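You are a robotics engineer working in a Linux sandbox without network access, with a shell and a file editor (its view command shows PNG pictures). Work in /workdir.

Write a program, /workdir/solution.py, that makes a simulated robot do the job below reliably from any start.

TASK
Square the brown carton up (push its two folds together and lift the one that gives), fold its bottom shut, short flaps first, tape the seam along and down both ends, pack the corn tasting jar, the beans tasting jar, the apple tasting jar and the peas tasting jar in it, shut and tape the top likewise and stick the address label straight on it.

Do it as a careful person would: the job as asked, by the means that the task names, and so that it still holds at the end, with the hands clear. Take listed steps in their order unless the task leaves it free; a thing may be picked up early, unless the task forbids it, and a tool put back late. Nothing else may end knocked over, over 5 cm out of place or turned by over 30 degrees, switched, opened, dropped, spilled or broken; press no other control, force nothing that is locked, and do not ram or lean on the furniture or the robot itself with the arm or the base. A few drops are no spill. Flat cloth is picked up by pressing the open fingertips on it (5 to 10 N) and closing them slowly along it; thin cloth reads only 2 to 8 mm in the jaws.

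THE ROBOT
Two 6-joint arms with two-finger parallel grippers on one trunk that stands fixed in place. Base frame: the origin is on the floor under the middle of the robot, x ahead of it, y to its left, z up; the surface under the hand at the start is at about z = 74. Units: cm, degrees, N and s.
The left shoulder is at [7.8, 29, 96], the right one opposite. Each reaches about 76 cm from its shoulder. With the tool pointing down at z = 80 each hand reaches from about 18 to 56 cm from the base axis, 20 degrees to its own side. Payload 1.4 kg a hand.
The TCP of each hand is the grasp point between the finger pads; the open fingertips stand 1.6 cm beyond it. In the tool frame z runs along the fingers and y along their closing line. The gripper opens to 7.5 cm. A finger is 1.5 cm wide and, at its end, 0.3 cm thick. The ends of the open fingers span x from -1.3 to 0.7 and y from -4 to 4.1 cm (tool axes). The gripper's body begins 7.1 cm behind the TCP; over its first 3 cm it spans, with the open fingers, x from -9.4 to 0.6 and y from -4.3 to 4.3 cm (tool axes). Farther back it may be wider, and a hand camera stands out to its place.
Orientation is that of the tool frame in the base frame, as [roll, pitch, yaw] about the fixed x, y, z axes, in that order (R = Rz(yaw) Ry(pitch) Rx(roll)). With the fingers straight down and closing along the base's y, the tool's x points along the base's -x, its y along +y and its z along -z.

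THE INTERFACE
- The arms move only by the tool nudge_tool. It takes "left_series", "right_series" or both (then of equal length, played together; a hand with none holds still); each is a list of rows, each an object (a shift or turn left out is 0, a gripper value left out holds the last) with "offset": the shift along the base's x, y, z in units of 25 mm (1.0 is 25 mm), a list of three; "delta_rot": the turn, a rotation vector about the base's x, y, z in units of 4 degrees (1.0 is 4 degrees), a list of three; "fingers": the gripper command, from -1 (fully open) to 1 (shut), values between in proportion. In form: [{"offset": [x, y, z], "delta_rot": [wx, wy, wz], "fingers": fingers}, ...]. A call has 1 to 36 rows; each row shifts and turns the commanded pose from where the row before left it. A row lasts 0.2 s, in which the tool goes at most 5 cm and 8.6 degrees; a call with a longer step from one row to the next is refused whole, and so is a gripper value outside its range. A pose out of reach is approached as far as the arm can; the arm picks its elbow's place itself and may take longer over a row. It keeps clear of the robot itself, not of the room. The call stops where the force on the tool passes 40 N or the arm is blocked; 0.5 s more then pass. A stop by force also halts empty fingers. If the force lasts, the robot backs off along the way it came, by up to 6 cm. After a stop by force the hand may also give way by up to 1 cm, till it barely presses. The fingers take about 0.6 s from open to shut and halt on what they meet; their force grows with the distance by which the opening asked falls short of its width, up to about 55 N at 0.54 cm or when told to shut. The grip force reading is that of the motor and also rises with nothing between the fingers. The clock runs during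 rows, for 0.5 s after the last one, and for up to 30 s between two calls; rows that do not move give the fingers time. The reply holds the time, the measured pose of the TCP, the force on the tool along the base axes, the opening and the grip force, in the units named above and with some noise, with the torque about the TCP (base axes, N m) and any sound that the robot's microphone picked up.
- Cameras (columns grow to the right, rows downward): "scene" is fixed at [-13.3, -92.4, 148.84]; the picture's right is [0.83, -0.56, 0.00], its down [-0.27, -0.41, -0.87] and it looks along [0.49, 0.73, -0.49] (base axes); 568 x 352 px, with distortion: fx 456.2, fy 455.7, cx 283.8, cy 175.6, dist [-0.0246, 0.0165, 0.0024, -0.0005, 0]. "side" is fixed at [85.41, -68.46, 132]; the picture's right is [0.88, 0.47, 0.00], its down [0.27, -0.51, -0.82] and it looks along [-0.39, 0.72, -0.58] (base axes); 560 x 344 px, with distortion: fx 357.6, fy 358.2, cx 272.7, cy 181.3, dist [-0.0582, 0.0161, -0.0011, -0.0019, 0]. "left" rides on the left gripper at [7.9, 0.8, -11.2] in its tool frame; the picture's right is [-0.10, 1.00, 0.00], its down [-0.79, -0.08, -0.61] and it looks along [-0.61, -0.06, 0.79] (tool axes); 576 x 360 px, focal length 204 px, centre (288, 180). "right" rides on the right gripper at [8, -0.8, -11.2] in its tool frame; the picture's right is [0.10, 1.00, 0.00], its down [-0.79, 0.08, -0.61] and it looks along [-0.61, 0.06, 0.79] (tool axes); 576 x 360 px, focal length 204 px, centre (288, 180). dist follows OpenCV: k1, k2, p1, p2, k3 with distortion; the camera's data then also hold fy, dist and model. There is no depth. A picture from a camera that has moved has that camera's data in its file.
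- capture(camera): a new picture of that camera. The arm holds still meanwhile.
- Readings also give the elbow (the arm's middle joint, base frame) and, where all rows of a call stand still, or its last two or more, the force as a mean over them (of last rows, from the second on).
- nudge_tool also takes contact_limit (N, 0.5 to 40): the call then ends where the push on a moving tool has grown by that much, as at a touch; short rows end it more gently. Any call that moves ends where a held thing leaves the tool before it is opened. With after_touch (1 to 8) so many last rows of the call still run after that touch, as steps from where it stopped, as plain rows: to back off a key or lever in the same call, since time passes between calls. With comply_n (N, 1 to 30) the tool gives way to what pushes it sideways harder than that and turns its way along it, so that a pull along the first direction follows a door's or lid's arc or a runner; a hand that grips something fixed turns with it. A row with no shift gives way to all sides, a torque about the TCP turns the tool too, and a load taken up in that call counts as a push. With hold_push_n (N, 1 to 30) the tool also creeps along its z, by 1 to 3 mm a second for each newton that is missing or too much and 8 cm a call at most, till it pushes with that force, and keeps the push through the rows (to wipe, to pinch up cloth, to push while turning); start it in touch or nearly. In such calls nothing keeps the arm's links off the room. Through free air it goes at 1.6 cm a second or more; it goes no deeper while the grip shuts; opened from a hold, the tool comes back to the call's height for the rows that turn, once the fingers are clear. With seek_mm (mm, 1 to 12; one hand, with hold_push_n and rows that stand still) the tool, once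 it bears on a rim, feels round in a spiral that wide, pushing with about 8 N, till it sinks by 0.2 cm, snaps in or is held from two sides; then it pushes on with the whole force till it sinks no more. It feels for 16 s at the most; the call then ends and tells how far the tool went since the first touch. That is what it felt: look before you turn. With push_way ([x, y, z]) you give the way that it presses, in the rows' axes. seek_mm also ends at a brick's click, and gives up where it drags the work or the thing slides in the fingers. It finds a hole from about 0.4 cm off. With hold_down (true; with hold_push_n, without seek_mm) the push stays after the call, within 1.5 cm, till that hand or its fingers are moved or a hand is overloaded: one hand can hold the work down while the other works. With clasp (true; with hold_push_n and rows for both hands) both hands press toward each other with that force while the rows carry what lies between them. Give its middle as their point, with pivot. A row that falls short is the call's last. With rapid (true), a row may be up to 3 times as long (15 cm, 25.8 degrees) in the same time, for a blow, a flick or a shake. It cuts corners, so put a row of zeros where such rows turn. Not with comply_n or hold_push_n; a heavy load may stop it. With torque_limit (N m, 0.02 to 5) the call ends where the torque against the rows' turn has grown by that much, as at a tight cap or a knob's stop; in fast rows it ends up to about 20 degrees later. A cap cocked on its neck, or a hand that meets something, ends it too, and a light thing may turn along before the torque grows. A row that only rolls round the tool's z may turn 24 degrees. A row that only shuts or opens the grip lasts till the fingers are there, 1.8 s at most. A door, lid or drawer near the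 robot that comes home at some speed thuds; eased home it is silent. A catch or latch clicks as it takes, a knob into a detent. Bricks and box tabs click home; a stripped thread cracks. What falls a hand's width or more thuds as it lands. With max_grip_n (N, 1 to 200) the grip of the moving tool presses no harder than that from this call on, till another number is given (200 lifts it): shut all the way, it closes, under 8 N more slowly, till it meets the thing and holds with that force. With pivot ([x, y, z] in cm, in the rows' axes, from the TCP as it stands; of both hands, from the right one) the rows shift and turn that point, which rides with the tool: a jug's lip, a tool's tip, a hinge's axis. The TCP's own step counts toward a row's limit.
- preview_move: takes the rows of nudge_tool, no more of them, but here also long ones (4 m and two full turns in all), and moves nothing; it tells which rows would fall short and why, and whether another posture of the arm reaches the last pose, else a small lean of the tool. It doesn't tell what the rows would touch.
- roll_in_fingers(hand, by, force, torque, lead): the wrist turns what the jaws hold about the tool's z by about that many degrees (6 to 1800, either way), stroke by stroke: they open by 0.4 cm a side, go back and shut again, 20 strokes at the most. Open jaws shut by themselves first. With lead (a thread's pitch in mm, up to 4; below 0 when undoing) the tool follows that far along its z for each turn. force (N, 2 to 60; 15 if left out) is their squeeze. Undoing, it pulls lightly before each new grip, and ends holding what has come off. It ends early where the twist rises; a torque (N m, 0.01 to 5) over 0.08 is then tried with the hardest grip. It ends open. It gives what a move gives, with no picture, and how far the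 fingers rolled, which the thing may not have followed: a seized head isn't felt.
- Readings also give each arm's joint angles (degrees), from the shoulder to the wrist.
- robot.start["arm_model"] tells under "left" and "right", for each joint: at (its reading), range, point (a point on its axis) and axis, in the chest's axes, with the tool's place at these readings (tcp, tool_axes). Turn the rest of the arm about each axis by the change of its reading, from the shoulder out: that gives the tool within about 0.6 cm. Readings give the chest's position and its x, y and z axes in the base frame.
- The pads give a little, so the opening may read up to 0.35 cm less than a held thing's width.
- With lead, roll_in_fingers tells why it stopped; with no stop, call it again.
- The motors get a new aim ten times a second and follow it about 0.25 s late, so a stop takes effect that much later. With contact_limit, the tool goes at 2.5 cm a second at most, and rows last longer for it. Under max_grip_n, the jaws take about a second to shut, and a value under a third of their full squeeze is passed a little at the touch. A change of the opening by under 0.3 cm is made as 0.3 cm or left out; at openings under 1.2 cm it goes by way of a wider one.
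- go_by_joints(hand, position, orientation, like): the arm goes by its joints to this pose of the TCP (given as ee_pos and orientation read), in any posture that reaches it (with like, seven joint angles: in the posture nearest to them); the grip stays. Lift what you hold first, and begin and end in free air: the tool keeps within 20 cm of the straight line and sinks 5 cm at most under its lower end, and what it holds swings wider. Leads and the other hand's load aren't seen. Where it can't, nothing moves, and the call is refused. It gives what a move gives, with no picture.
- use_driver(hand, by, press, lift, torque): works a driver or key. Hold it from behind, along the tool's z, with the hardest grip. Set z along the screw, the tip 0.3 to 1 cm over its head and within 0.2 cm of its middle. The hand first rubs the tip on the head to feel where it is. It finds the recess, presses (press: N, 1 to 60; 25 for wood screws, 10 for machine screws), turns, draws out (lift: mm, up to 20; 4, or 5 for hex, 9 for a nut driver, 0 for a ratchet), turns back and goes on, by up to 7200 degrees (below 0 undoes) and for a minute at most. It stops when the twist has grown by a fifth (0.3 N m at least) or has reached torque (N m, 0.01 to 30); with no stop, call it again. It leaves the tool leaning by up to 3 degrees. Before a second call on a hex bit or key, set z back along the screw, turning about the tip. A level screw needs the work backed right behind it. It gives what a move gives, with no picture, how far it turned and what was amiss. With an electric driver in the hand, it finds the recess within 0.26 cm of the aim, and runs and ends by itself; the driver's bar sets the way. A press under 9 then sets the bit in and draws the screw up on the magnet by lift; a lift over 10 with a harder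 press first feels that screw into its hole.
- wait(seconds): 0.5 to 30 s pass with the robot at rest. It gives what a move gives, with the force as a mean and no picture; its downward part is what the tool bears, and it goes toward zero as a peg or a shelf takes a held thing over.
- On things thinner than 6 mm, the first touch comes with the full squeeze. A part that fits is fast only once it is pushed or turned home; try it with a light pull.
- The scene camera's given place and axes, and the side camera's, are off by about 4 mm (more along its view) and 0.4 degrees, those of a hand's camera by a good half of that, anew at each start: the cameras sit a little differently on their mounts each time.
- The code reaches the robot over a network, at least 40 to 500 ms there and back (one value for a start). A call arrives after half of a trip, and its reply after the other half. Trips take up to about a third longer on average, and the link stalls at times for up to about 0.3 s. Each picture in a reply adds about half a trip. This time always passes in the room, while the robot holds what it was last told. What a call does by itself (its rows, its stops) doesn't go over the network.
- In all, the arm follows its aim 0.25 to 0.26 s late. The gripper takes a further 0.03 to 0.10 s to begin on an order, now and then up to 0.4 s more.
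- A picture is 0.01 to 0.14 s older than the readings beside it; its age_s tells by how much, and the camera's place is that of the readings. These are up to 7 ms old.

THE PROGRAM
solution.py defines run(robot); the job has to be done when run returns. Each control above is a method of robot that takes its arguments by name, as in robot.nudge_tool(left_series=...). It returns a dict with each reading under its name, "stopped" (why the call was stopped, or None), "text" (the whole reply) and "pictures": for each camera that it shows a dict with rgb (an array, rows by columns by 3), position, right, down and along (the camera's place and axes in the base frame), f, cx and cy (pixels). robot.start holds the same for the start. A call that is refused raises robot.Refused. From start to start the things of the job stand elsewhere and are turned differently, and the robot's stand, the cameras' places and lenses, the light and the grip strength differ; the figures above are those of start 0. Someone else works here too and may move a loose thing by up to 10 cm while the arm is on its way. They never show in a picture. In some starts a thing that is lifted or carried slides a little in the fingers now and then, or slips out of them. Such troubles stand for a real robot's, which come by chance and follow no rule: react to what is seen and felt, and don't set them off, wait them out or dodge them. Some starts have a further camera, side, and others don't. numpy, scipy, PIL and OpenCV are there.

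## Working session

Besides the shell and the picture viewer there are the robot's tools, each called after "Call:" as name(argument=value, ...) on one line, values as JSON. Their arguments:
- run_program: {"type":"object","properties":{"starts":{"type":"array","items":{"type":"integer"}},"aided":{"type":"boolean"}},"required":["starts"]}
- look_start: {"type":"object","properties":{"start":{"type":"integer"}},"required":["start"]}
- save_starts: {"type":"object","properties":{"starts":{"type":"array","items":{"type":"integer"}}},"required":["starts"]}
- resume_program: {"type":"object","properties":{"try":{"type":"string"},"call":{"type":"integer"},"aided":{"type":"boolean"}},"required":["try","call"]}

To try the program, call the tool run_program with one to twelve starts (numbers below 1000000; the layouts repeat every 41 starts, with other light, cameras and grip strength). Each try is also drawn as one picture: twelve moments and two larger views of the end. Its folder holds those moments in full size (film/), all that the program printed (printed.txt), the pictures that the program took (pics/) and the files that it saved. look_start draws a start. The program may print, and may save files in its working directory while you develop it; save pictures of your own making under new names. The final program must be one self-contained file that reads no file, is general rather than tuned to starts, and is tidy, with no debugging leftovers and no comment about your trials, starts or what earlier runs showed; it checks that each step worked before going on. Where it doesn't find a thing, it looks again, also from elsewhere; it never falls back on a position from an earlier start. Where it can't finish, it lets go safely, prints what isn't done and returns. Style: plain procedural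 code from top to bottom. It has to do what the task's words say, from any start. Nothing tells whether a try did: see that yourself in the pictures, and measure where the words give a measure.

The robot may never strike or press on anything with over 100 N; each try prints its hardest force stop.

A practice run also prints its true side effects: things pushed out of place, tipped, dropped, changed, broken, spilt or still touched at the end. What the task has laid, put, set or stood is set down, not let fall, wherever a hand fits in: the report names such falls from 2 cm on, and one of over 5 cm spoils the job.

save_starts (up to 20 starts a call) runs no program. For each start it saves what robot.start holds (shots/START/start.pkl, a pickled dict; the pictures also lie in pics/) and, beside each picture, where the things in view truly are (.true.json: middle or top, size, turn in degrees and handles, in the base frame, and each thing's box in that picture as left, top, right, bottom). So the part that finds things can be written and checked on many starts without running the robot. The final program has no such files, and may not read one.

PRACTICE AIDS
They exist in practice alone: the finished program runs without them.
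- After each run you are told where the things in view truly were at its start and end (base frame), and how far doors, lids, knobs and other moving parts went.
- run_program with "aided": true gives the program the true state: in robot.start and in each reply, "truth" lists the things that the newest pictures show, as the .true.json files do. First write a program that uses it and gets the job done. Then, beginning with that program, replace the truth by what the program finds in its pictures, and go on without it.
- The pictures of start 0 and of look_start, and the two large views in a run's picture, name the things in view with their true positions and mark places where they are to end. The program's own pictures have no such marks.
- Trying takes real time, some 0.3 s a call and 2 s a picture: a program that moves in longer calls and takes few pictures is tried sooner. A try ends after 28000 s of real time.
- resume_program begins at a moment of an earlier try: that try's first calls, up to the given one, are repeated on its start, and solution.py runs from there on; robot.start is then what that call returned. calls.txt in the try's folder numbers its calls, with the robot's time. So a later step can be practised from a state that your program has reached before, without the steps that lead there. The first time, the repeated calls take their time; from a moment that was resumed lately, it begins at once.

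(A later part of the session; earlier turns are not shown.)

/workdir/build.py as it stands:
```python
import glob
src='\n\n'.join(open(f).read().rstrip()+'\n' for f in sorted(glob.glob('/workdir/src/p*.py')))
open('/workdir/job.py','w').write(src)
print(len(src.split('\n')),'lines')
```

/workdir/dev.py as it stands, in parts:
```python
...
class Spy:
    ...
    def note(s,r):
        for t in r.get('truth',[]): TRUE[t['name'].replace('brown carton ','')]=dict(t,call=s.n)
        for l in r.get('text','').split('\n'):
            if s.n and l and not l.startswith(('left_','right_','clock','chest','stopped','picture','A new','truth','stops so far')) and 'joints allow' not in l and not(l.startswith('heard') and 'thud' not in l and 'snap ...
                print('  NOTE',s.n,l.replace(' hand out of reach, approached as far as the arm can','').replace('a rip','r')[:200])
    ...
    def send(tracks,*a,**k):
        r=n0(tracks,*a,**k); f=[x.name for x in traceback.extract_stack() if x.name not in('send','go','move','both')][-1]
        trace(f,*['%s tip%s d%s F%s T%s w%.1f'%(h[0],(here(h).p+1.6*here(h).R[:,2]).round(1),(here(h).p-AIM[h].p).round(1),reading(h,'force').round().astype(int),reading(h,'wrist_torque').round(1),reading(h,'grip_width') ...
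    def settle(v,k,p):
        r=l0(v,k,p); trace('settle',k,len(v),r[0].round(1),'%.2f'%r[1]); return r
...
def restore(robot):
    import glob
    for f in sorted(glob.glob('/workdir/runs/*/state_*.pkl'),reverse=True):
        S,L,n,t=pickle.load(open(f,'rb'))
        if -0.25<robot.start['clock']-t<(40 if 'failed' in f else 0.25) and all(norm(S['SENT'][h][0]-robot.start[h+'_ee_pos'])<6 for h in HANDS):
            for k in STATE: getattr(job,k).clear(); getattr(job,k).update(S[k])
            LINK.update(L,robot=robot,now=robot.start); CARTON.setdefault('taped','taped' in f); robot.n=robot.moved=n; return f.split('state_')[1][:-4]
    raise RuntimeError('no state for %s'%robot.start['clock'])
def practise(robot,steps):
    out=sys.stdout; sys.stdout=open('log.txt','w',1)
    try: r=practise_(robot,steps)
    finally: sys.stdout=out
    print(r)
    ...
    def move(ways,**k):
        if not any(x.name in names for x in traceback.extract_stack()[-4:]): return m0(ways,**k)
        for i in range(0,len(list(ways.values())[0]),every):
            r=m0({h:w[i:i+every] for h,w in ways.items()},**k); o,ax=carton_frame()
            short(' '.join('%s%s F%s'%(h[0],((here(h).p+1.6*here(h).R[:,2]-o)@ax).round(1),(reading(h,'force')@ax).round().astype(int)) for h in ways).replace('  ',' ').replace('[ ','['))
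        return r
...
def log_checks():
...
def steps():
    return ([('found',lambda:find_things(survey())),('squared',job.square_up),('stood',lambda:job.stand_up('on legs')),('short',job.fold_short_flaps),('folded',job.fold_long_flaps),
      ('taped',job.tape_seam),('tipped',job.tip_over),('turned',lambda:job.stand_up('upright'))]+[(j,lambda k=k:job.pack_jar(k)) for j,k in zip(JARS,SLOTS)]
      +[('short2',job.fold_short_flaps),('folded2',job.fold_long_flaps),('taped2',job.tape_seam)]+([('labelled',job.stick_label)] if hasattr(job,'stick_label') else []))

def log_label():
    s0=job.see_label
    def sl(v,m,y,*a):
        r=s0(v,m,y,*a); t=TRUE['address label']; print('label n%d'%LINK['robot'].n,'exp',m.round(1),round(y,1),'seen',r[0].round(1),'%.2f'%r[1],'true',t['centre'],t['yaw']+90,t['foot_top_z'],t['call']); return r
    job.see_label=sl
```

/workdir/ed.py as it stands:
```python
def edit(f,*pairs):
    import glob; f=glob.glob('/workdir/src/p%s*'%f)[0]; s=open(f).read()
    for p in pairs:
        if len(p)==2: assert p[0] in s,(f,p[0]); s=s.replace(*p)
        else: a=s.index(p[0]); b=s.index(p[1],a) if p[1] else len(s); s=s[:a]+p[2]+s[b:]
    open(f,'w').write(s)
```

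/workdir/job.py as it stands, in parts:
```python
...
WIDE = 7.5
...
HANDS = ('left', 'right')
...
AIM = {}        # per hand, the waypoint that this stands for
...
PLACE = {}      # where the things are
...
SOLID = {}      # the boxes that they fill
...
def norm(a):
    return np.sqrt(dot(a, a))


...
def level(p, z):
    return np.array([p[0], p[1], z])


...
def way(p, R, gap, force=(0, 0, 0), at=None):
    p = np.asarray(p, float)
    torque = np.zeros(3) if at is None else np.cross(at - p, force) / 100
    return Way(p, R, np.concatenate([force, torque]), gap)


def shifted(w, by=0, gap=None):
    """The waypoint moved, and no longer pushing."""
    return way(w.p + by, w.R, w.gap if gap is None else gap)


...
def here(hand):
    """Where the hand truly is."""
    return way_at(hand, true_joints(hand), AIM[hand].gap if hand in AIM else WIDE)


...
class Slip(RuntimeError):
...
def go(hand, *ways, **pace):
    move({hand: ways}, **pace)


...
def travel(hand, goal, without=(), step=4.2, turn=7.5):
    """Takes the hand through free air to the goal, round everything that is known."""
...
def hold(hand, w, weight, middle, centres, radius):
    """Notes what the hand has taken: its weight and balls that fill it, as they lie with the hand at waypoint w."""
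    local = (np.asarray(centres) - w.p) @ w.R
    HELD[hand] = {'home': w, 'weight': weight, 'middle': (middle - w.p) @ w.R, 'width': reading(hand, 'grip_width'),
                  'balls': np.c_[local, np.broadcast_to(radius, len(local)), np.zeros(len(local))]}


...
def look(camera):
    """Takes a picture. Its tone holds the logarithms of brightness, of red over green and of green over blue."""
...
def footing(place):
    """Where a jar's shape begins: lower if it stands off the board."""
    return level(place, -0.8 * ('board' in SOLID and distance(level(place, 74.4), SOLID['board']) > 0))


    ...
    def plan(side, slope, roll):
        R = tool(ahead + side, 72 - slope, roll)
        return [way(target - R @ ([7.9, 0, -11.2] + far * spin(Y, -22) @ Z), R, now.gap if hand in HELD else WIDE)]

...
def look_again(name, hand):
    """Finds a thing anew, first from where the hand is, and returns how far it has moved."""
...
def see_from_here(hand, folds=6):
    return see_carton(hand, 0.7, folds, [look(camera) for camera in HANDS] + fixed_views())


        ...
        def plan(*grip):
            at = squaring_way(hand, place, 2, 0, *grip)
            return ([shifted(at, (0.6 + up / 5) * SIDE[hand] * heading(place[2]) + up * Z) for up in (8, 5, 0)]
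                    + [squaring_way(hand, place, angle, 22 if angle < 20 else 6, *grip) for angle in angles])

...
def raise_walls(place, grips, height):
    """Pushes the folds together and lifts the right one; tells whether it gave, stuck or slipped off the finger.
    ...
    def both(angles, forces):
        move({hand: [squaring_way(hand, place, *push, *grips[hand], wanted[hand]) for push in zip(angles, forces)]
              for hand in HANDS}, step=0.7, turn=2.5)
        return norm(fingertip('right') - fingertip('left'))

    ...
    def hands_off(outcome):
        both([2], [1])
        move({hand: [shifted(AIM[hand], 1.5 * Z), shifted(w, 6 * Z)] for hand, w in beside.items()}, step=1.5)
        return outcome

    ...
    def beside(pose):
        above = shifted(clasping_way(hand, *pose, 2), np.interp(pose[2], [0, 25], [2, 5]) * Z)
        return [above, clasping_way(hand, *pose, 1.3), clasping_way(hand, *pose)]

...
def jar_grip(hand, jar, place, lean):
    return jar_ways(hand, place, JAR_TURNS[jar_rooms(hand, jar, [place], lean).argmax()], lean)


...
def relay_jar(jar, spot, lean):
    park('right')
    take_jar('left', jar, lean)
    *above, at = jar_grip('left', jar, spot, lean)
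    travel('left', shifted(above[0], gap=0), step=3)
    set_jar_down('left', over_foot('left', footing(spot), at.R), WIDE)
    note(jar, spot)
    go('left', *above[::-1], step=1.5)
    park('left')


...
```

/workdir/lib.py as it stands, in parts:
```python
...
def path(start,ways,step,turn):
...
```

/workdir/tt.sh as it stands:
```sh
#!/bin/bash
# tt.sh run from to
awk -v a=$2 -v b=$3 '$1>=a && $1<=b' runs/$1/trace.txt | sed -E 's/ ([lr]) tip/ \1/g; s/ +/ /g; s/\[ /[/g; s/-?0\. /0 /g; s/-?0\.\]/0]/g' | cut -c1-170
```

```bash
cd /workdir && cat src/p6_fold.py src/p7_carry.py; cat ed.py
```

```text
# ---------------------------------------------------------------- folding the flaps

FINGERTIP = np.array([0.2, 0, 1.6])
FAR, LEFT, NEAR, RIGHT = range(4)


def folded(flap, angle):
    state = CARTON['state'].copy()
    state[4:][flap] = angle
    return state


def flap_spot(flap, angle, out_from_hinge, aside=0):
    """A spot on the outside of the flap at this angle, the flap's normal, and the force that folds it there."""
    corner, along, reach = carton_model(folded(flap, angle))[1][3 * flap + 1]
    out = unit(np.cross(along, reach))
    spot = corner + along / 2 + aside * unit(along) + out_from_hinge * unit(reach) + 0.2 * out
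    return spot, out, -np.interp(angle, [0, 12, 90], [0, 1.5, 1.6]) * norm(along) / max(out_from_hinge, 1) * out


def pushing_ways(hand, flap, last, levers, other):
    """The hand's way down to the flap, on with it to the last angle, and off.

    Spread fingers keep the carton from turning or racking; a hand that cannot reach so pushes with shut ones.
    """
    def plan(swing, lean, skew, roll=None):
        last_pose, ways = tool(inward, lean) if roll is None else tool(ahead + skew, lean, roll - skew), []
        for (spot, out, force), R, gap in zip(spots, spin(heading(inward + 90), np.linspace(swing, 0, 9)) @ last_pose, gaps):
            R, gap = (spin(out, skew) @ R, gap) if roll is None else (R, 0)
            ways.append(way(spot - R @ FINGERTIP, R, gap, force, spot))
        before = shifted(ways[0], -1.8 * heading(inward))
        return [shifted(before, 1.5 * Z), before] + ways + [shifted(ways[-1], 2 * Z - last / 22 * heading(inward))]

    def cost(swing, lean, skew, roll=None):
        return (abs(lean - 56) + abs(skew) + swing / 3 if roll is None else lean + 30) / 60

    angles = np.linspace(CARTON['state'][4 + flap], last, 9)
    spots = [flap_spot(flap, angle, np.interp(angle, [50, 84], levers)) for angle in angles]
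    gaps = np.interp(angles, [20, 50], [4.5, 1.5 if flap == NEAR else 4.5])
    inward, ahead = CARTON['state'][2] + 180 + 90 * flap, bearing(spots[0][0] - SHOULDER[hand])
    carton = [carton_boxes(folded(flap, angle)) for angle in np.r_[angles[0], angles[0], np.maximum(angles, last / 4), last]]
    options = list(product((0, 15, 30), range(42, 71, 4), range(-45, 46, 9)))
    if flap == LEFT:
        options += product([0], range(12, 53, 8), range(-30, 91, 20), range(-90, 91, 20))
    return plan(*choose(hand, plan, options, others(), cost, near=carton, other=other)[0])


def straddling_way(angle, lever, aside=0, gap=WIDE, finger=1):
    """The open right hand, its fingers in line with the carton and the far (1) or near (-1) one on the far flap."""
    (spot, _, force), left = flap_spot(FAR, angle, lever, aside), CARTON['state'][2] + 90
    for R in spin(heading(left), np.arange(0, -44, -3)) @ tool(left, 16):
        w = way(spot - R @ (FINGERTIP - finger * (gap / 2 + 0.1) * Y), R, gap, force, spot)
        if commanded('right', shifted(w, 1.5 * Z + 1.5 * heading(left - 90)))[2] > 3:
            break
    return w


def push_backed(hand, ways, at):
    """The hand goes through the waypoints while the other one meets their level push at that point."""
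    still = AIM[OTHER[hand]]
    backing = [still._replace(push=still.push + way(*still[:2], 0, -0.85 * level(w.push, 0), at).push) for w in ways]
    move({hand: ways, OTHER[hand]: backing}, step=0.6, turn=3)


def crease_far_flap():
    """The right hand folds the far flap, which springs half way back, while the left one backs the carton."""
    def plan():
        ways = [straddling_way(angle, 5.7) for angle in np.linspace(CARTON['state'][4 + FAR], 97, 9)]
        return [shifted(ways[0], 1.3 * ahead + up * Z) for up in (2, 0)] + ways

    ahead = heading(CARTON['state'][2])
    backing = [shifted(w) for w in pushing_ways('left', NEAR, 0, (0.8, 0.8), plan()[-1:])[:3]]
    travel('left', backing[0])
    go('left', *backing[1:], step=1)
    _, behind, *far = approach('right', plan, lambda _: see_from_here(None))
    go('right', behind, step=1)
    push_backed('right', far, backing[2].p)
    go('right', *[shifted(w, 0.5 * Z) for w in far[:3:-1]], shifted(far[1], 2.5 * ahead), step=1)
    note_carton(folded(FAR, 50))
    go('left', backing[0], step=1)
    see_from_here('right', [10, 3, 10, 3])


def fold_under(hand, flap):
    """The angle at which the flap would touch the hand's fingertips."""
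    (hinge, out, _), now = flap_spot(flap, 0, 0), here(hand)
    tip = now.p + now.R @ FINGERTIP - hinge
    return bearing([tip[2] - 0.2, -dot(tip, out) - 0.2])


def holding_both():
    """The right hand's way down on both short flaps."""
    ways = [shifted(straddling_way(angle, 5.7, -3.3)) for angle in (30, 50, 65, 80, 94)]
    return [shifted(ways[0], Z)] + ways + [way(*ways[-1][:2], WIDE, -6.5 * Z)]


def bracing_ways():
    """The right hand's way to hold the far flap down, which keeps the carton square, with a finger behind the wall."""
    ahead, behind = heading(CARTON['state'][2]), straddling_way(0, -0.6, gap=4.3)
    ways = [shifted(straddling_way(*spot, gap=5.6, finger=-1)) for spot in ((20, 8.5), (30, 4.5), (55, 4.3), (80, 4.3))]
    down = way(behind.p, behind.R, behind.gap, -5 * Z, behind.p - 2.2 * ahead)
    return ways + [down._replace(p=down.p + 0.65 * ahead, gap=5.6), down, down]


def push_near_flap():
    """The left hand folds the near flap while the right one braces the carton; returns the left hand's way off."""
    brace = bracing_ways()
    near = pushing_ways('left', NEAR, 84, (6, 3), brace[-1:] * 10 + holding_both()[-1:] * 2)
    travel('right', brace[0])
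    go('right', *brace[1:], step=0.7)
    travel('left', near[0])
    push_backed('left', near[1:-1], brace[-1].p)
    note_carton(folded(NEAR, min(84, fold_under('left', NEAR))))
    go('right', *brace[::-1], step=1)
    see_from_here(None, [10, 3, 10, 3])
    return shifted(near[-2], Z), near[-1]


def spread_long_flaps():
    """Bends the long flaps out a little, since one that leans in bars the short ones."""
    for flap in (LEFT, RIGHT):
        *bent, clear = pinch_flap('right', lambda: drawing_ways(flap, CARTON['state'][:3], [-19, -4]))
        go('right', *bent, step=0.6, turn=3)
        note_carton(folded(flap, -3))
        release_flap('right', clear)
    see_from_here('right')


def fold_short_flaps():
    """In the end the right hand holds both flaps down."""
    for slack in (1, 1.6, 1.3, 1.3, 1.3, 1.3):
        draw_carton(PLACE['work'], slack)
        if CARTON['state'][4 + FAR] < 35:
            crease_far_flap()
            if CARTON['state'][4 + FAR] < 25:
                spread_long_flaps()
            continue
        off = push_near_flap()
        down = 62 < fold_under('left', NEAR) < 125
        if down:
            go('right', *holding_both(), step=0.6, turn=3)
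        go('left', *off, step=0.8)
        if down and here('right').p[2] - AIM['right'].p[2] < 0.9:
            note_carton(folded([FAR, NEAR], 92))
            return
        go('right', holding_both()[0], step=1)
        note_carton(folded(NEAR, 30))
        see_carton('right', 1.5, [15, 3, 15, 3])
        if CARTON['state'][4 + NEAR] < 25:
            spread_long_flaps()
    need(False, 'the short flaps do not go down')


def pinching_ways(flap, folds):
    """The left hand's way to the near corner of a long flap, on with it through these folds, and off.

    It bears down meanwhile, or the stiff crease would tip the carton.
    """
    def plan(lean, aside):
        ways = []
        for angle in [CARTON['state'][4 + flap], *folds]:
            spot, out, _ = flap_spot(flap, angle, 5, side * aside)
            R = spin(heading(yaw), side * angle) @ tool(yaw, lean)
            ways.append(way(spot - 0.2 * out, R, 0, -np.interp(angle, [0, 24], [1, 3]) * Z))
        before, after = (shifted(w, -6 * w.R[:, 2], 3) for w in (ways[0], ways[-1]))
        return [before, shifted(ways[0], gap=3)] + ways + [after]

    yaw, side = CARTON['state'][2], 1 if flap == LEFT else -1
    return plan(*choose('left', plan, product(range(45, 96, 5), (6, 7.8)), solids('carton'), other=[AIM['right']])[0])


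def crease_long_flap(flap, folds):
    """The left hand bends the flap; once that traps the short flaps, the right hand lets go of them."""
    *bent, clear = pinch_flap('left', lambda: pinching_ways(flap, folds))
    go('left', *bent[:3], step=0.6, turn=4)
    note_carton(folded(flap, 47))
    if AIM['right'].push.any():
        go('right', shifted(AIM['right'], -9 * AIM['right'].R[:, 2]), step=1.5)
    go('left', bent[3], step=0.6, turn=4)
    park('right')
    go('left', bent[4], step=0.6, turn=4)
    release_flap('left', clear)
    note_carton(folded([FAR, NEAR, flap], [85, 85, max(folds) / 2]))


def fold_long_flaps():
    """Bends each flap as far as the other lets it, then presses them flat together; they spring half way back."""
    crease_long_flap(LEFT, [24, 48, 65, 42])
    crease_long_flap(RIGHT, [24, 40, 47, 32])
    for _ in range(3):
        see_from_here('right', [4, 8, 4, 8])
        ways = {'right': pushing_ways('right', RIGHT, 90, (5.6, 4.3), None)}
        ways['left'] = pushing_ways('left', LEFT, 90, (5.6, 4.3), ways['right'])
        for hand in HANDS:
            travel(hand, ways[hand][0])
        move({hand: w[1:-1] + [way(*w[-2][:2], w[-2].gap, -14 * Z)] for hand, w in ways.items()}, step=0.6, turn=3)
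        flat = all(abs(here(hand).p[2] - AIM[hand].p[2]) < 1.3 for hand in HANDS)
        pause(10)
        move({hand: [shifted(w[k], Z) for k in (-2, -5, 1)] for hand, w in ways.items()}, step=1)
        note_carton(np.r_[CARTON['state'][:4], 85, 52, 85, 52])
        park('left')
        see_carton('right', 0.7, [5, 12, 5, 12])
        if flat and (CARTON['state'][4:] > [72, 40, 72, 40]).all():
            return
    need(False, 'the long flaps do not go down')
# ---------------------------------------------------------------- moving the carton with both hands

def clasping_way(hand, middle, yaw, lean, off=0, squeeze=0):
    """The hand beside the carton, the back of one finger flat on its long wall."""
    out, straight = -SIDE[hand] * heading(yaw + 90), tool(yaw, lean)
    R, spot = straight @ spin(X, -11 * SIDE[hand]), middle + (7.1 + off) * out
    gap = 1.2 if CARTON['stance'] == 'upright' else WIDE
    return way(spot + 2.5 * straight[:, 2] - R @ [0, (gap / 2 + 0.35) * SIDE[hand], 1.6], R, gap, -squeeze * out, spot)


def clasping_ways(hand, poses, squeeze):
    """The hand's way to the carton, on through the poses (middle, yaw, lean) and off."""
    def beside(pose):
        above = shifted(clasping_way(hand, *pose, 2), np.interp(pose[2], [0, 25], [2, 5]) * Z)
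        return [above, clasping_way(hand, *pose, 1.3), clasping_way(hand, *pose)]

    return beside(poses[0]) + [clasping_way(hand, *pose, 0, squeeze) for pose in poses] + beside(poses[-1])[::-1]


def clasping_rooms(paths, squeeze):
    return np.min([room(hand, [clasping_ways(hand, poses, squeeze) for poses in paths], others()) for hand in HANDS], 0)


def carry(plan, squeeze):
    """Clasps the carton and takes it through the poses that the plan gives for where it is then seen."""
    for _ in range(4):
        for hand in HANDS:
            travel(hand, clasping_ways(hand, plan(), squeeze)[0])
        if see_from_here('right', 4) < 1:
            break
    ways = {hand: clasping_ways(hand, plan(), squeeze) for hand in HANDS}
    travel('right', ways['right'][0])
    for part, step, turn in ((slice(3), 1.2, 5), (slice(3, 4), 0.4, 2), (slice(4, -3), 1.2, 5), (slice(-3, None), 0.8, 3)):
        move({hand: ways[hand][part] for hand in HANDS}, step=step, turn=turn)


def shift_carton(goal):
    """Slides the carton over the table to the goal (x, y, yaw), unless it is there; when full, it lags in the turn."""
    def plan():
        now, height = CARTON['state'][:3], carton_frame()[0][2] + 1.5
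        places = np.linspace(now, goal + np.clip(2 * (goal - now), -lag, lag) * Z, 4)
        paths = [[(level(place, height), place[2], lean) for place in places] for lean in leans]
        return paths[np.argmax(clasping_rooms(paths, squeeze))]

    squeeze, lag, leans = (4, 0, range(0, 71, 10)) if CARTON['stance'] == 'on legs' else (9, 4, range(15, 46, 10))
    for slack in (1, 1, 1.2, 1.5, 2):
        if (np.abs(polar(CARTON['state'][:3]) - polar(goal)) < slack * np.array([1, 2, 2])).all():
            return
        carry(plan, squeeze)
        note_carton(np.r_[goal, CARTON['state'][3:]])
        see_carton('right', 1.2, 4)
    need(False, 'the carton does not go where it is pushed')


def tipping_poses(lean, high, goal, turn):
    """The way of the clasped spot, so high over the carton's middle: up, round till the open end faces the robot, and down.

    What the hands' turn falls short of a quarter, the carton makes up between them as it is set down.
    """
    spot, poses = CARTON['state'][:3] - 2 * heading(CARTON['state'][2]), []
    for angle, place in zip(np.linspace(0, turn, 7), np.linspace(spot, goal + high * heading(goal[2]), 7)):
        height = TABLE + 1.5 + dot(heading(angle), np.array([11.1 + high, 11.8, 0]))
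        poses.append((level(place, height), place[2], lean - angle))
    landing = level(place, STANCES['on end'][1] + 2.1), goal[2], lean - turn
    return [(level(spot, STANCES['on legs'][1] + high), spot[2], lean)] + poses + [landing]


def tipping_plan():
    """How to clasp the carton, and where to set it on its end so that the right hand can take it on."""
    now, best = CARTON['state'][:3], (-99, None)
    grips = list(product(range(58, 83, 4), (0, 2.2)))
    rooms = clasping_rooms([tipping_poses(*grip, now, 90)[:2] for grip in grips], 8)
    grip = grips[np.argmax(np.minimum(rooms, 1) + [lean / 30 - high / 8 for lean, high in grips])]
    options = [(*grip, now + shift, turn) for shift in product(range(-14, 1, 2), (-3, 0, 3, 6), (-15, 0, 10))
               for turn in (90, 82, 74) if on_table(level(now + shift, 0)) > 7]
    feet = np.array([outline(goal - 3.3 * heading(goal[2]), 8.1, 7.1) for *_, goal, _ in options])
    rooms = np.minimum(clasping_rooms([tipping_poses(*option) for option in options], 8), distance(feet, others()).min(1) - 0.7)
    rooms = np.minimum(rooms, 1.5) + 0.05 * rooms - [(90 - turn) / 20 for *_, turn in options]
    for k in np.argsort(-rooms)[:30]:
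        if rooms[k] > best[0]:
            best = max(best, (min(rooms[k], standing_plan(np.r_[options[k][2], 90], 'on end')[1]), k))
    return options[best[1]]


def tip_over():
    lean, high, goal, turn = tipping_plan()
    carry(lambda: tipping_poses(lean, high, goal, turn), 8)
    note_carton(np.r_[goal, 90, np.zeros(4)], 'on end')
    park('left')
    see_carton('right', 2, 3)
def edit(f,*pairs):
    import glob; f=glob.glob('/workdir/src/p%s*'%f)[0]; s=open(f).read()
    for p in pairs:
        if len(p)==2: assert p[0] in s,(f,p[0]); s=s.replace(*p)
        else: a=s.index(p[0]); b=s.index(p[1],a) if p[1] else len(s); s=s[:a]+p[2]+s[b:]
    open(f,'w').write(s)
```

```bash
cd /workdir && cp -r src tmp/src_137 && cat > tmp/e1.py <<'E'
from ed import edit
edit(1,('''def need(condition, trouble):
    if not condition:
        raise RuntimeError(trouble)
''','''class Blocked(RuntimeError):
    """Something has stopped a hand on its way."""


def need(condition, trouble, kind=RuntimeError):
    if not condition:
        raise kind(trouble)
'''),("for hand, track in tracks.items()}), 'a move was cut short')","for hand, track in tracks.items()}), 'a move was cut short', Blocked)"),
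("need(not send({hand: track}), 'a move was cut short')","need(not send({hand: track}), 'a move was cut short', Blocked)"),
('''def set_jaws(''','''def gets_to(hand, goal, step):
    """Moves the open hand straight to the waypoint; False if something holds it back."""
    try:
        go(hand, goal, step=step)
    except Blocked:
        return False
    return norm(here(hand).p - goal.p) < 0.9


def set_jaws('''))
edit(4,('def approach(','# How the carton may stand','''def stays(moved):
    """Whether a look shows a thing where it was thought to be; a small difference is checked by a second look."""
    off = moved()
    return off < 0.4 or off < 1.5 and moved() < 0.7


def approach(hand, plan, moved):
    """Goes to the first waypoint of the plan till a look from there shows its thing unmoved; returns the plan."""
    for _ in range(5):
        travel(hand, plan()[0])
        if stays(lambda: moved(hand)):
            ways = plan()
            travel(hand, ways[0])
            return ways
    need(False, 'a thing does not stay where it is')


'''))
edit(5,("    if look_again('flat carton', 'right') < 1.5:","    if stays(lambda: look_again('flat carton', 'right')):"),
('''    def hands_off(outcome):
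        both([2], [1])
        move({hand: [shifted(AIM[hand], 1.5 * Z), shifted(w, 6 * Z)] for hand, w in beside.items()}, step=1.5)
        return outcome

''',''),("        return hands_off('slipped')","        both([2], [1])\n        return 'slipped'"),("        return hands_off('stuck')","        both([2], [1])\n        return 'stuck'"),
('''        if look_again('flat carton', 'right') < 0.7:
            travel('right', ready['right'])
            outcome = raise_walls(PLACE['flat carton'], grips, height)
''','''        if stays(lambda: look_again('flat carton', 'right')):
            travel('right', ready['right'])
            try:
                outcome = raise_walls(PLACE['flat carton'], grips, height)
            except Blocked:
                outcome = 'stuck'
'''),("            need(changes, 'the carton does not open')","            move({hand: [shifted(AIM[hand], 1.5 * Z), shifted(ready[hand], Z)] for hand in HANDS}, step=1.5)\n            need(changes, 'the carton does not open')"))
edit(7,("if see_from_here('right', 4) < 1:","if stays(lambda: see_from_here('right', 4)):"))
edit(8,('''        go('right', shifted(at, 2.2 * Z), step=1)
        if norm(here('right').p - AIM['right'].p) < 0.9:
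            go('right', at, step=0.5)
''','''        if gets_to('right', shifted(at, 2.2 * Z), 1):
            go('right', at, step=0.5)
'''))
edit(9,('def take_jar(','def over_foot','''def jar_between_fingers(hand, jar):
    place, score = settle([look(hand)], 'jar', PLACE[jar])
    return score > 0.3 and norm(place - PLACE[jar]) < 1.2


def take_jar(hand, jar, lean):
    for _ in range(3):
        *above, at = approach(hand, lambda: jar_grip(hand, jar, PLACE[jar], lean), lambda _: look_again(jar, hand))
        if gets_to(hand, above[1], 1.2) and gets_to(hand, at, 0.5) and jar_between_fingers(hand, jar):
            if 4.3 < set_jaws(hand, 0, 5, max_grip_n=200) < 5.7:
                break
            set_jaws(hand, WIDE)
        go(hand, *above[::-1], step=1.5)
    else:
        need(False, 'the %s jar is not gripped' % jar)
    foot = footing(PLACE[jar])
    hold(hand, at, 1.5, foot + 77.9 * Z, [foot + 77.2 * Z], 2.7)
    del SOLID[jar]
    go(hand, *[shifted(w, gap=0) for w in above[::-1]], step=1.5)


'''))
E
./py tmp/e1.py && python3 build.py && cat > solution.py <<'E'
import sys; sys.path.insert(0,'/workdir')
from dev import *
def run(robot):
    practise(robot,steps()[:12])
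E
grep == runs/135_start125/log.txt | tr '\n' ' '
```

```text
2347 lines
== found n46 t75 == squared n73 t139 == stood n96 t174 == short n124 t228 == folded n168 t310 == taped n284 t509 == tipped n301 t539 == turned n325 t582 == corn n359 t641 == failed n393 t681 
```

Call:
resume_program(try="135_start125", call=359, aided=true)

```text
start 125: the program ran to its end; ended at 801 s after 95 calls; force stops 0; side effects: none; picture: runs/138_start125/film.png
truly, at the start (base frame, cm): brown carton middle [46.3, -5.1, 74.2], turned -93.0 degrees; corn tasting jar middle [45.8, 28.7, 77.9], turned -170.0 degrees; brown carton inside top [42.3, -4.9, 81.1], turned -93.0 degrees; beans tasting jar middle [36.9, 27.2, 77.9], turned -170.0 degrees; apple tasting jar middle [47.3, 20.3, 77.9], turned -170.0 degrees; peas tasting jar middle [38.4, 18.7, 77.9], turned -170.0 degrees; address label middle [57.9, 15.4, 81.5], turned -86.0 degrees; brown carton left bottom flap middle [38.8, -1.9, 74.8], turned to 0.0 degrees (shut 90.0, open 0.0); brown carton front bottom flap middle [38.3, -4.7, 74.2], turned to 0.0 degrees (shut 90.0, open 0.0); tasting jar board middle [42.1, 23.7, 74.4], turned -170.0 degrees; brown carton back bottom flap middle [37.6, -18.1, 75.0], turned to 0.0 degrees (shut 90.0, open 0.0); brown carton right bottom flap middle [37.8, -20.9, 74.4], turned to -0.0 degrees (shut 90.0, open 0.0); brown carton left wall middle [46.5, -2.3, 74.8], turned to 2.0 degrees (shut 90.0, open 0.0); brown carton back wall middle [45.6, -18.6, 75.0], turned to 178.0 degrees (shut 90.0, open 0.0); brown carton right wall middle [45.4, -21.4, 74.4], turned to 2.0 degrees (shut 90.0, open 0.0); brown carton left top flap middle [54.1, -2.8,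 74.8], turned to 0.0 degrees (shut 90.0, open 0.0)
truly, at the end (base frame, cm): brown carton middle [45.6, -23.8, 78.7], turned -176.0 degrees; corn tasting jar middle [48.5, -13.6, 77.8], turned -35.0 degrees; brown carton inside top [45.1, -16.9, 74.8], turned -176.0 degrees; beans tasting jar middle [49.1, -19.8, 77.8], turned 172.0 degrees; apple tasting jar middle [45.5, 26.9, 77.9], turned -163.0 degrees; peas tasting jar middle [41.3, -20.1, 77.8], turned -162.0 degrees; address label middle [57.9, 15.4, 81.5], turned -86.0 degrees; brown carton right top flap middle [35.3, -17.6, 86.4], turned to -1.5 degrees (shut 90.0, open 0.0); brown carton front top flap middle [45.6, -23.8, 86.7], turned to 0.0 degrees (shut 90.0, open 0.0); brown carton back top flap middle [44.5, -10.0, 86.7], turned to 0.7 degrees (shut 90.0, open 0.0); brown carton left top flap middle [54.8, -16.1, 86.4], turned to -1.5 degrees (shut 90.0, open 0.0); brown carton right wall middle [35.4, -17.6, 78.7], turned to 89.8 degrees (shut 90.0, open 0.0); brown carton back wall middle [44.5, -9.9, 78.7], turned to 90.2 degrees (shut 90.0, open 0.0); brown carton left wall middle [54.7, -16.1, 78.7], turned to 89.8 degrees (shut 90.0, open 0.0); brown carton right bottom flap middle [38.8, -17.3, 74.6], turned to 89.8 degrees (shut 90.0, open 0.0); brown carton front bottom flap middle [45.3, -20.3, 74.2], turned to 90.2 degrees (shut 90.0, open 0.0)
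truly, parts that move: brown carton left bottom flap turns from 90 (shut) to 0 (open) degrees: 0 at the start, 0 to 104.7 on the way, 89.8 at the end; brown carton front bottom flap turns from 90 (shut) to 0 (open) degrees: 0 at the start, 0 to 90.4 on the way, 90.2 at the end; brown carton back bottom flap turns from 90 (shut) to 0 (open) degrees: 0 at the start, -9.3 to 90.4 on the way, 90.2 at the end; brown carton right bottom flap turns from 90 (shut) to 0 (open) degrees: -0 at the start, -0 to 98 on the way, 89.8 at the end; brown carton left wall turns from 90 (shut) to 0 (open) degrees: 2 at the start, 2 to 135 on the way, 89.8 at the end; brown carton back wall turns from 90 (shut) to 0 (open) degrees: 178 at the start, 45 to 178 on the way, 90.2 at the end; brown carton right wall turns from 90 (shut) to 0 (open) degrees: 2 at the start, 2 to 135 on the way, 89.8 at the end; brown carton left top flap turns from 90 (shut) to 0 (open) degrees: 0 at the start, -1.5 to 0 on the way, -1.5 at the end
done
```

```bash
cd /workdir && cat runs/138_start125/log.txt; ./tt.sh 138_start125 360 400 | grep -v travel
```

```text
see 0.39 n412 t695 est 44.8 -16.9 y4 s89 6 -4 3 0 | true d0.1 -0.0 0.0 r0 0 0 s89 0 1 -2 0
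see 0.39 n416 t695 est 45.0 -16.9 y4 s87 9 -7 -4 0 | true d-0.1 -0.1 0.0 r0 0 0 s89 0 1 -2 0
see 0.38 n425 t727 est 45.0 -16.5 y3 s88 4 -2 -4 -1 | true d0.0 -0.4 0.0 r0 0 1 s89 -2 1 -2 0
== apple n426 t734
see 0.40 n462 t783 est 45.1 -16.5 y3 s88 5 -5 -3 -1 | true d-0.0 -0.3 0.0 r0 0 0 s89 -2 1 -2 0
see 0.39 n471 t798 est 45.0 -16.5 y3 s88 4 -1 -6 -1 | true d0.1 -0.3 0.0 r0 0 1 s89 -2 1 -2 0
== peas n472 t801
381 settle jar 1 [44.5 22.6 0 ] 0.18
381 settle jar 1 [36.7 28.2 0 ] 0.63
383 settle jar 1 [37. 27.9 0 ] 0.54
385 gets_to l[36.6 27.7 79.7] d[-0.1 -0.2 -0.2] F[0 0 1] T[0 0 0] w7.5
386 gets_to l[36.7 27.6 77.1] d[0 -0.3 -0.3] F[0 0 1] T[0 0 0] w7.5
387 settle jar 1 [37.6 27.9 0 ] 0.59
388 set_jaws l[36.7 27.6 77.1] d[0 -0.3 -0.3] F[1 0 3] T[0.1 0 0 ] w5.1
389 take_jar l[36.8 27.6 84.4] d[0 -0.3 -0.5] F[2 0 -2] T[0 0 0] w5.1
391 set_jar_down l[31. -0.1 78.7] d[0.1 -0.4 -0.2] F[1 -1 -1] T[0 0 0] w5.1
392 set_jar_down l[31. 0 76.9] d[0.1 -0.3 -0.5] F[0 0 -1] T[0 0 0] w5.1
393 set_jaws l[31. 0 77.] d[0.1 -0.3 -0.4] F[0 0 0] T[0 0 0] w7.5
394 relay_jar l[31.1 -0.2 84.4] d[0.1 -0.3 -0.5] F[2 -3 0] T[0 0 0] w7.5
397 settle jar 1 [30.9 0 76. ] 0.56
399 gets_to r[30.4 -0.2 80.2] d[-0.2 0 0.3] F[0 -2 1] T[0 0 0] w7.5
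400 gets_to r[30.4 -0.3 77.7] d[-0.2 -0.2 0.3] F[0 1 1] T[0 0 0] w7.5
```

```bash
cd /workdir && rm runs/138_start125/state_* && python3 - <<'E'
s=open('dev.py').read()
s=s.replace("glob.glob('/workdir/runs/*/state_*.pkl')","glob.glob('/workdir/runs/*%s/state_*.pkl'%os.environ.get('FROM',''))")
open('dev.py','w').write(s)
from ed import edit
edit(9,("    note(jar, spot)\n","    note(jar, level(spot, 0))\n"))
E
cat > mk.sh <<'E'
#!/bin/bash
# mk.sh START NSTEPS [extra code]
cd /workdir; python3 build.py
cat > solution.py <<F
import sys,os; sys.path.insert(0,'/workdir'); os.environ['FROM']='$1' and 'start$1'
from dev import *
def run(robot):
    log_checks(); log_label(); $3
    practise(robot,steps()[:$2])
F
E
chmod +x mk.sh; ./mk.sh 125 12
```

```text
2347 lines
```

Call:
resume_program(try="135_start125", call=359, aided=true)

```text
start 125: the program ran to its end; ended at 820 s after 119 calls; force stops 0; side effects: none; picture: runs/139_start125/film.png
truly, at the start (base frame, cm): brown carton middle [46.3, -5.1, 74.2], turned -93.0 degrees; corn tasting jar middle [45.8, 28.7, 77.9], turned -170.0 degrees; brown carton inside top [42.3, -4.9, 81.1], turned -93.0 degrees; beans tasting jar middle [36.9, 27.2, 77.9], turned -170.0 degrees; apple tasting jar middle [47.3, 20.3, 77.9], turned -170.0 degrees; peas tasting jar middle [38.4, 18.7, 77.9], turned -170.0 degrees; address label middle [57.9, 15.4, 81.5], turned -86.0 degrees; brown carton left bottom flap middle [38.8, -1.9, 74.8], turned to 0.0 degrees (shut 90.0, open 0.0); brown carton front bottom flap middle [38.3, -4.7, 74.2], turned to 0.0 degrees (shut 90.0, open 0.0); tasting jar board middle [42.1, 23.7, 74.4], turned -170.0 degrees; brown carton back bottom flap middle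 [37.6, -18.1, 75.0], turned to 0.0 degrees (shut 90.0, open 0.0); brown carton right bottom flap middle [37.8, -20.9, 74.4], turned to -0.0 degrees (shut 90.0, open 0.0); brown carton left wall middle [46.5, -2.3, 74.8], turned to 2.0 degrees (shut 90.0, open 0.0); brown carton back wall middle [45.6, -18.6, 75.0], turned to 178.0 degrees (shut 90.0, open 0.0); brown carton right wall middle [45.4, -21.4, 74.4], turned to 2.0 degrees (shut 90.0, open 0.0); brown carton left top flap middle [54.1, -2.8, 74.8], turned to 0.0 degrees (shut 90.0, open 0.0)
truly, at the end (base frame, cm): brown carton middle [45.3, -24.0, 78.7], turned -176.0 degrees; corn tasting jar middle [48.3, -13.8, 77.8], turned -35.0 degrees; brown carton inside top [44.8, -17.1, 74.8], turned -176.0 degrees; beans tasting jar middle [48.5, -20.0, 77.8], turned 148.0 degrees; apple tasting jar middle [40.7, -14.2, 77.8], turned 19.0 degrees; peas tasting jar middle [41.0, -20.7, 77.8], turned -152.0 degrees; address label middle [57.9, 15.4, 81.5], turned -86.0 degrees; brown carton right top flap middle [35.0, -17.8, 86.4], turned to -1.5 degrees (shut 90.0, open 0.0); brown carton front top flap middle [45.3, -24.0, 86.7], turned to 0.0 degrees (shut 90.0, open 0.0); brown carton back top flap middle [44.3, -10.2, 86.7], turned to 0.7 degrees (shut 90.0, open 0.0); brown carton left top flap middle [54.4, -16.4, 86.4], turned to 0.0 degrees (shut 90.0, open 0.0); brown carton right wall middle [35.1, -17.7, 78.7], turned to 89.8 degrees (shut 90.0, open 0.0); brown carton back wall middle [44.3, -10.2, 78.7], turned to 90.2 degrees (shut 90.0, open 0.0); brown carton left wall middle [54.4, -16.4, 78.7], turned to 89.8 degrees (shut 90.0, open 0.0); brown carton right bottom flap middle [38.5,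 -17.5, 74.6], turned to 89.8 degrees (shut 90.0, open 0.0); brown carton front bottom flap middle [45.0, -20.6, 74.2], turned to 90.2 degrees (shut 90.0, open 0.0)
truly, parts that move: brown carton left bottom flap turns from 90 (shut) to 0 (open) degrees: 0 at the start, 0 to 89.9 on the way, 89.8 at the end; brown carton front bottom flap turns from 90 (shut) to 0 (open) degrees: 0 at the start, 0 to 90.2 on the way, 90.2 at the end; brown carton back bottom flap turns from 90 (shut) to 0 (open) degrees: 0 at the start, 0 to 90.2 on the way, 90.2 at the end; brown carton right bottom flap turns from 90 (shut) to 0 (open) degrees: -0 at the start, -0 to 89.9 on the way, 89.8 at the end; brown carton left wall turns from 90 (shut) to 0 (open) degrees: 2 at the start, 2 to 89.8 on the way, 89.8 at the end; brown carton back wall turns from 90 (shut) to 0 (open) degrees: 178 at the start, 90.2 to 178 on the way, 90.2 at the end; brown carton right wall turns from 90 (shut) to 0 (open) degrees: 2 at the start, 2 to 89.8 on the way, 89.8 at the end; brown carton left top flap turns from 90 (shut) to 0 (open) degrees: 0 at the start, 0 to 0 on the way, 0 at the end
done
```

```bash
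cd /workdir && cat runs/139_start125/log.txt; ./tt.sh 139_start125 360 500 | grep -E "settle"
```

```text
see 0.49 n391 t686 est 44.6 -16.6 y4 s90 1 2 0 -3 | true d0.3 -0.4 0.0 r0 0 1 s89 0 1 -2 0
see 0.47 n400 t700 est 44.5 -16.8 y3 s91 1 2 -4 -3 | true d0.2 -0.3 0.0 r0 0 0 s89 0 1 -2 0
== beans n401 t702
see 0.51 n429 t744 est 44.5 -17.0 y3 s90 1 1 -2 -2 | true d0.3 -0.1 0.0 r0 0 0 s89 0 1 -2 0
see 0.47 n438 t759 est 44.4 -17.3 y4 s90 0 -1 -2 1 | true d0.4 0.2 0.0 r0 0 0 s89 0 1 -2 0
== apple n439 t762
see 0.49 n468 t803 est 44.5 -17.3 y4 s89 1 -3 -2 0 | true d0.2 0.2 0.0 r0 0 0 s89 0 1 -2 0
see 0.47 n477 t817 est 44.4 -17.3 y4 s90 0 -1 -2 1 | true d0.3 0.2 0.0 r0 0 0 s89 0 1 -2 0
== peas n478 t820
362 settle jar 1 [46.9 21.3 0 ] 0.55
363 settle jar 1 [46.1 20.7 0 ] 0.16
363 settle jar 1 [45.4 26.6 0 ] 0.64
365 settle jar 1 [45.3 27.2 0 ] 0.57
366 settle jar 1 [45.3 27.2 0 ] 0.58
370 settle jar 1 [45.3 27.2 0 ] 0.65
380 settle jar 1 [33.1 1.7 0 ] 0.60
384 settle jar 1 [33.1 1.7 0 ] 0.65
404 settle jar 1 [36.8 27.5 0 ] 0.56
408 settle jar 1 [36.8 27.4 0 ] 0.65
418 settle jar 1 [33.2 1.7 0 ] 0.55
422 settle jar 1 [33.2 1.6 0 ] 0.65
442 settle jar 1 [38.2 19. 0 ] 0.55
446 settle jar 1 [38.3 19. 0 ] 0.67
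456 settle jar 1 [33.1 1.5 0 ] 0.63
457 settle jar 1 [33.1 1.5 0 ] 0.64
461 settle jar 1 [33. 1.5 0 ] 0.68
```

```bash
cd /workdir && ./mk.sh "" 99
```

```text
2347 lines
```

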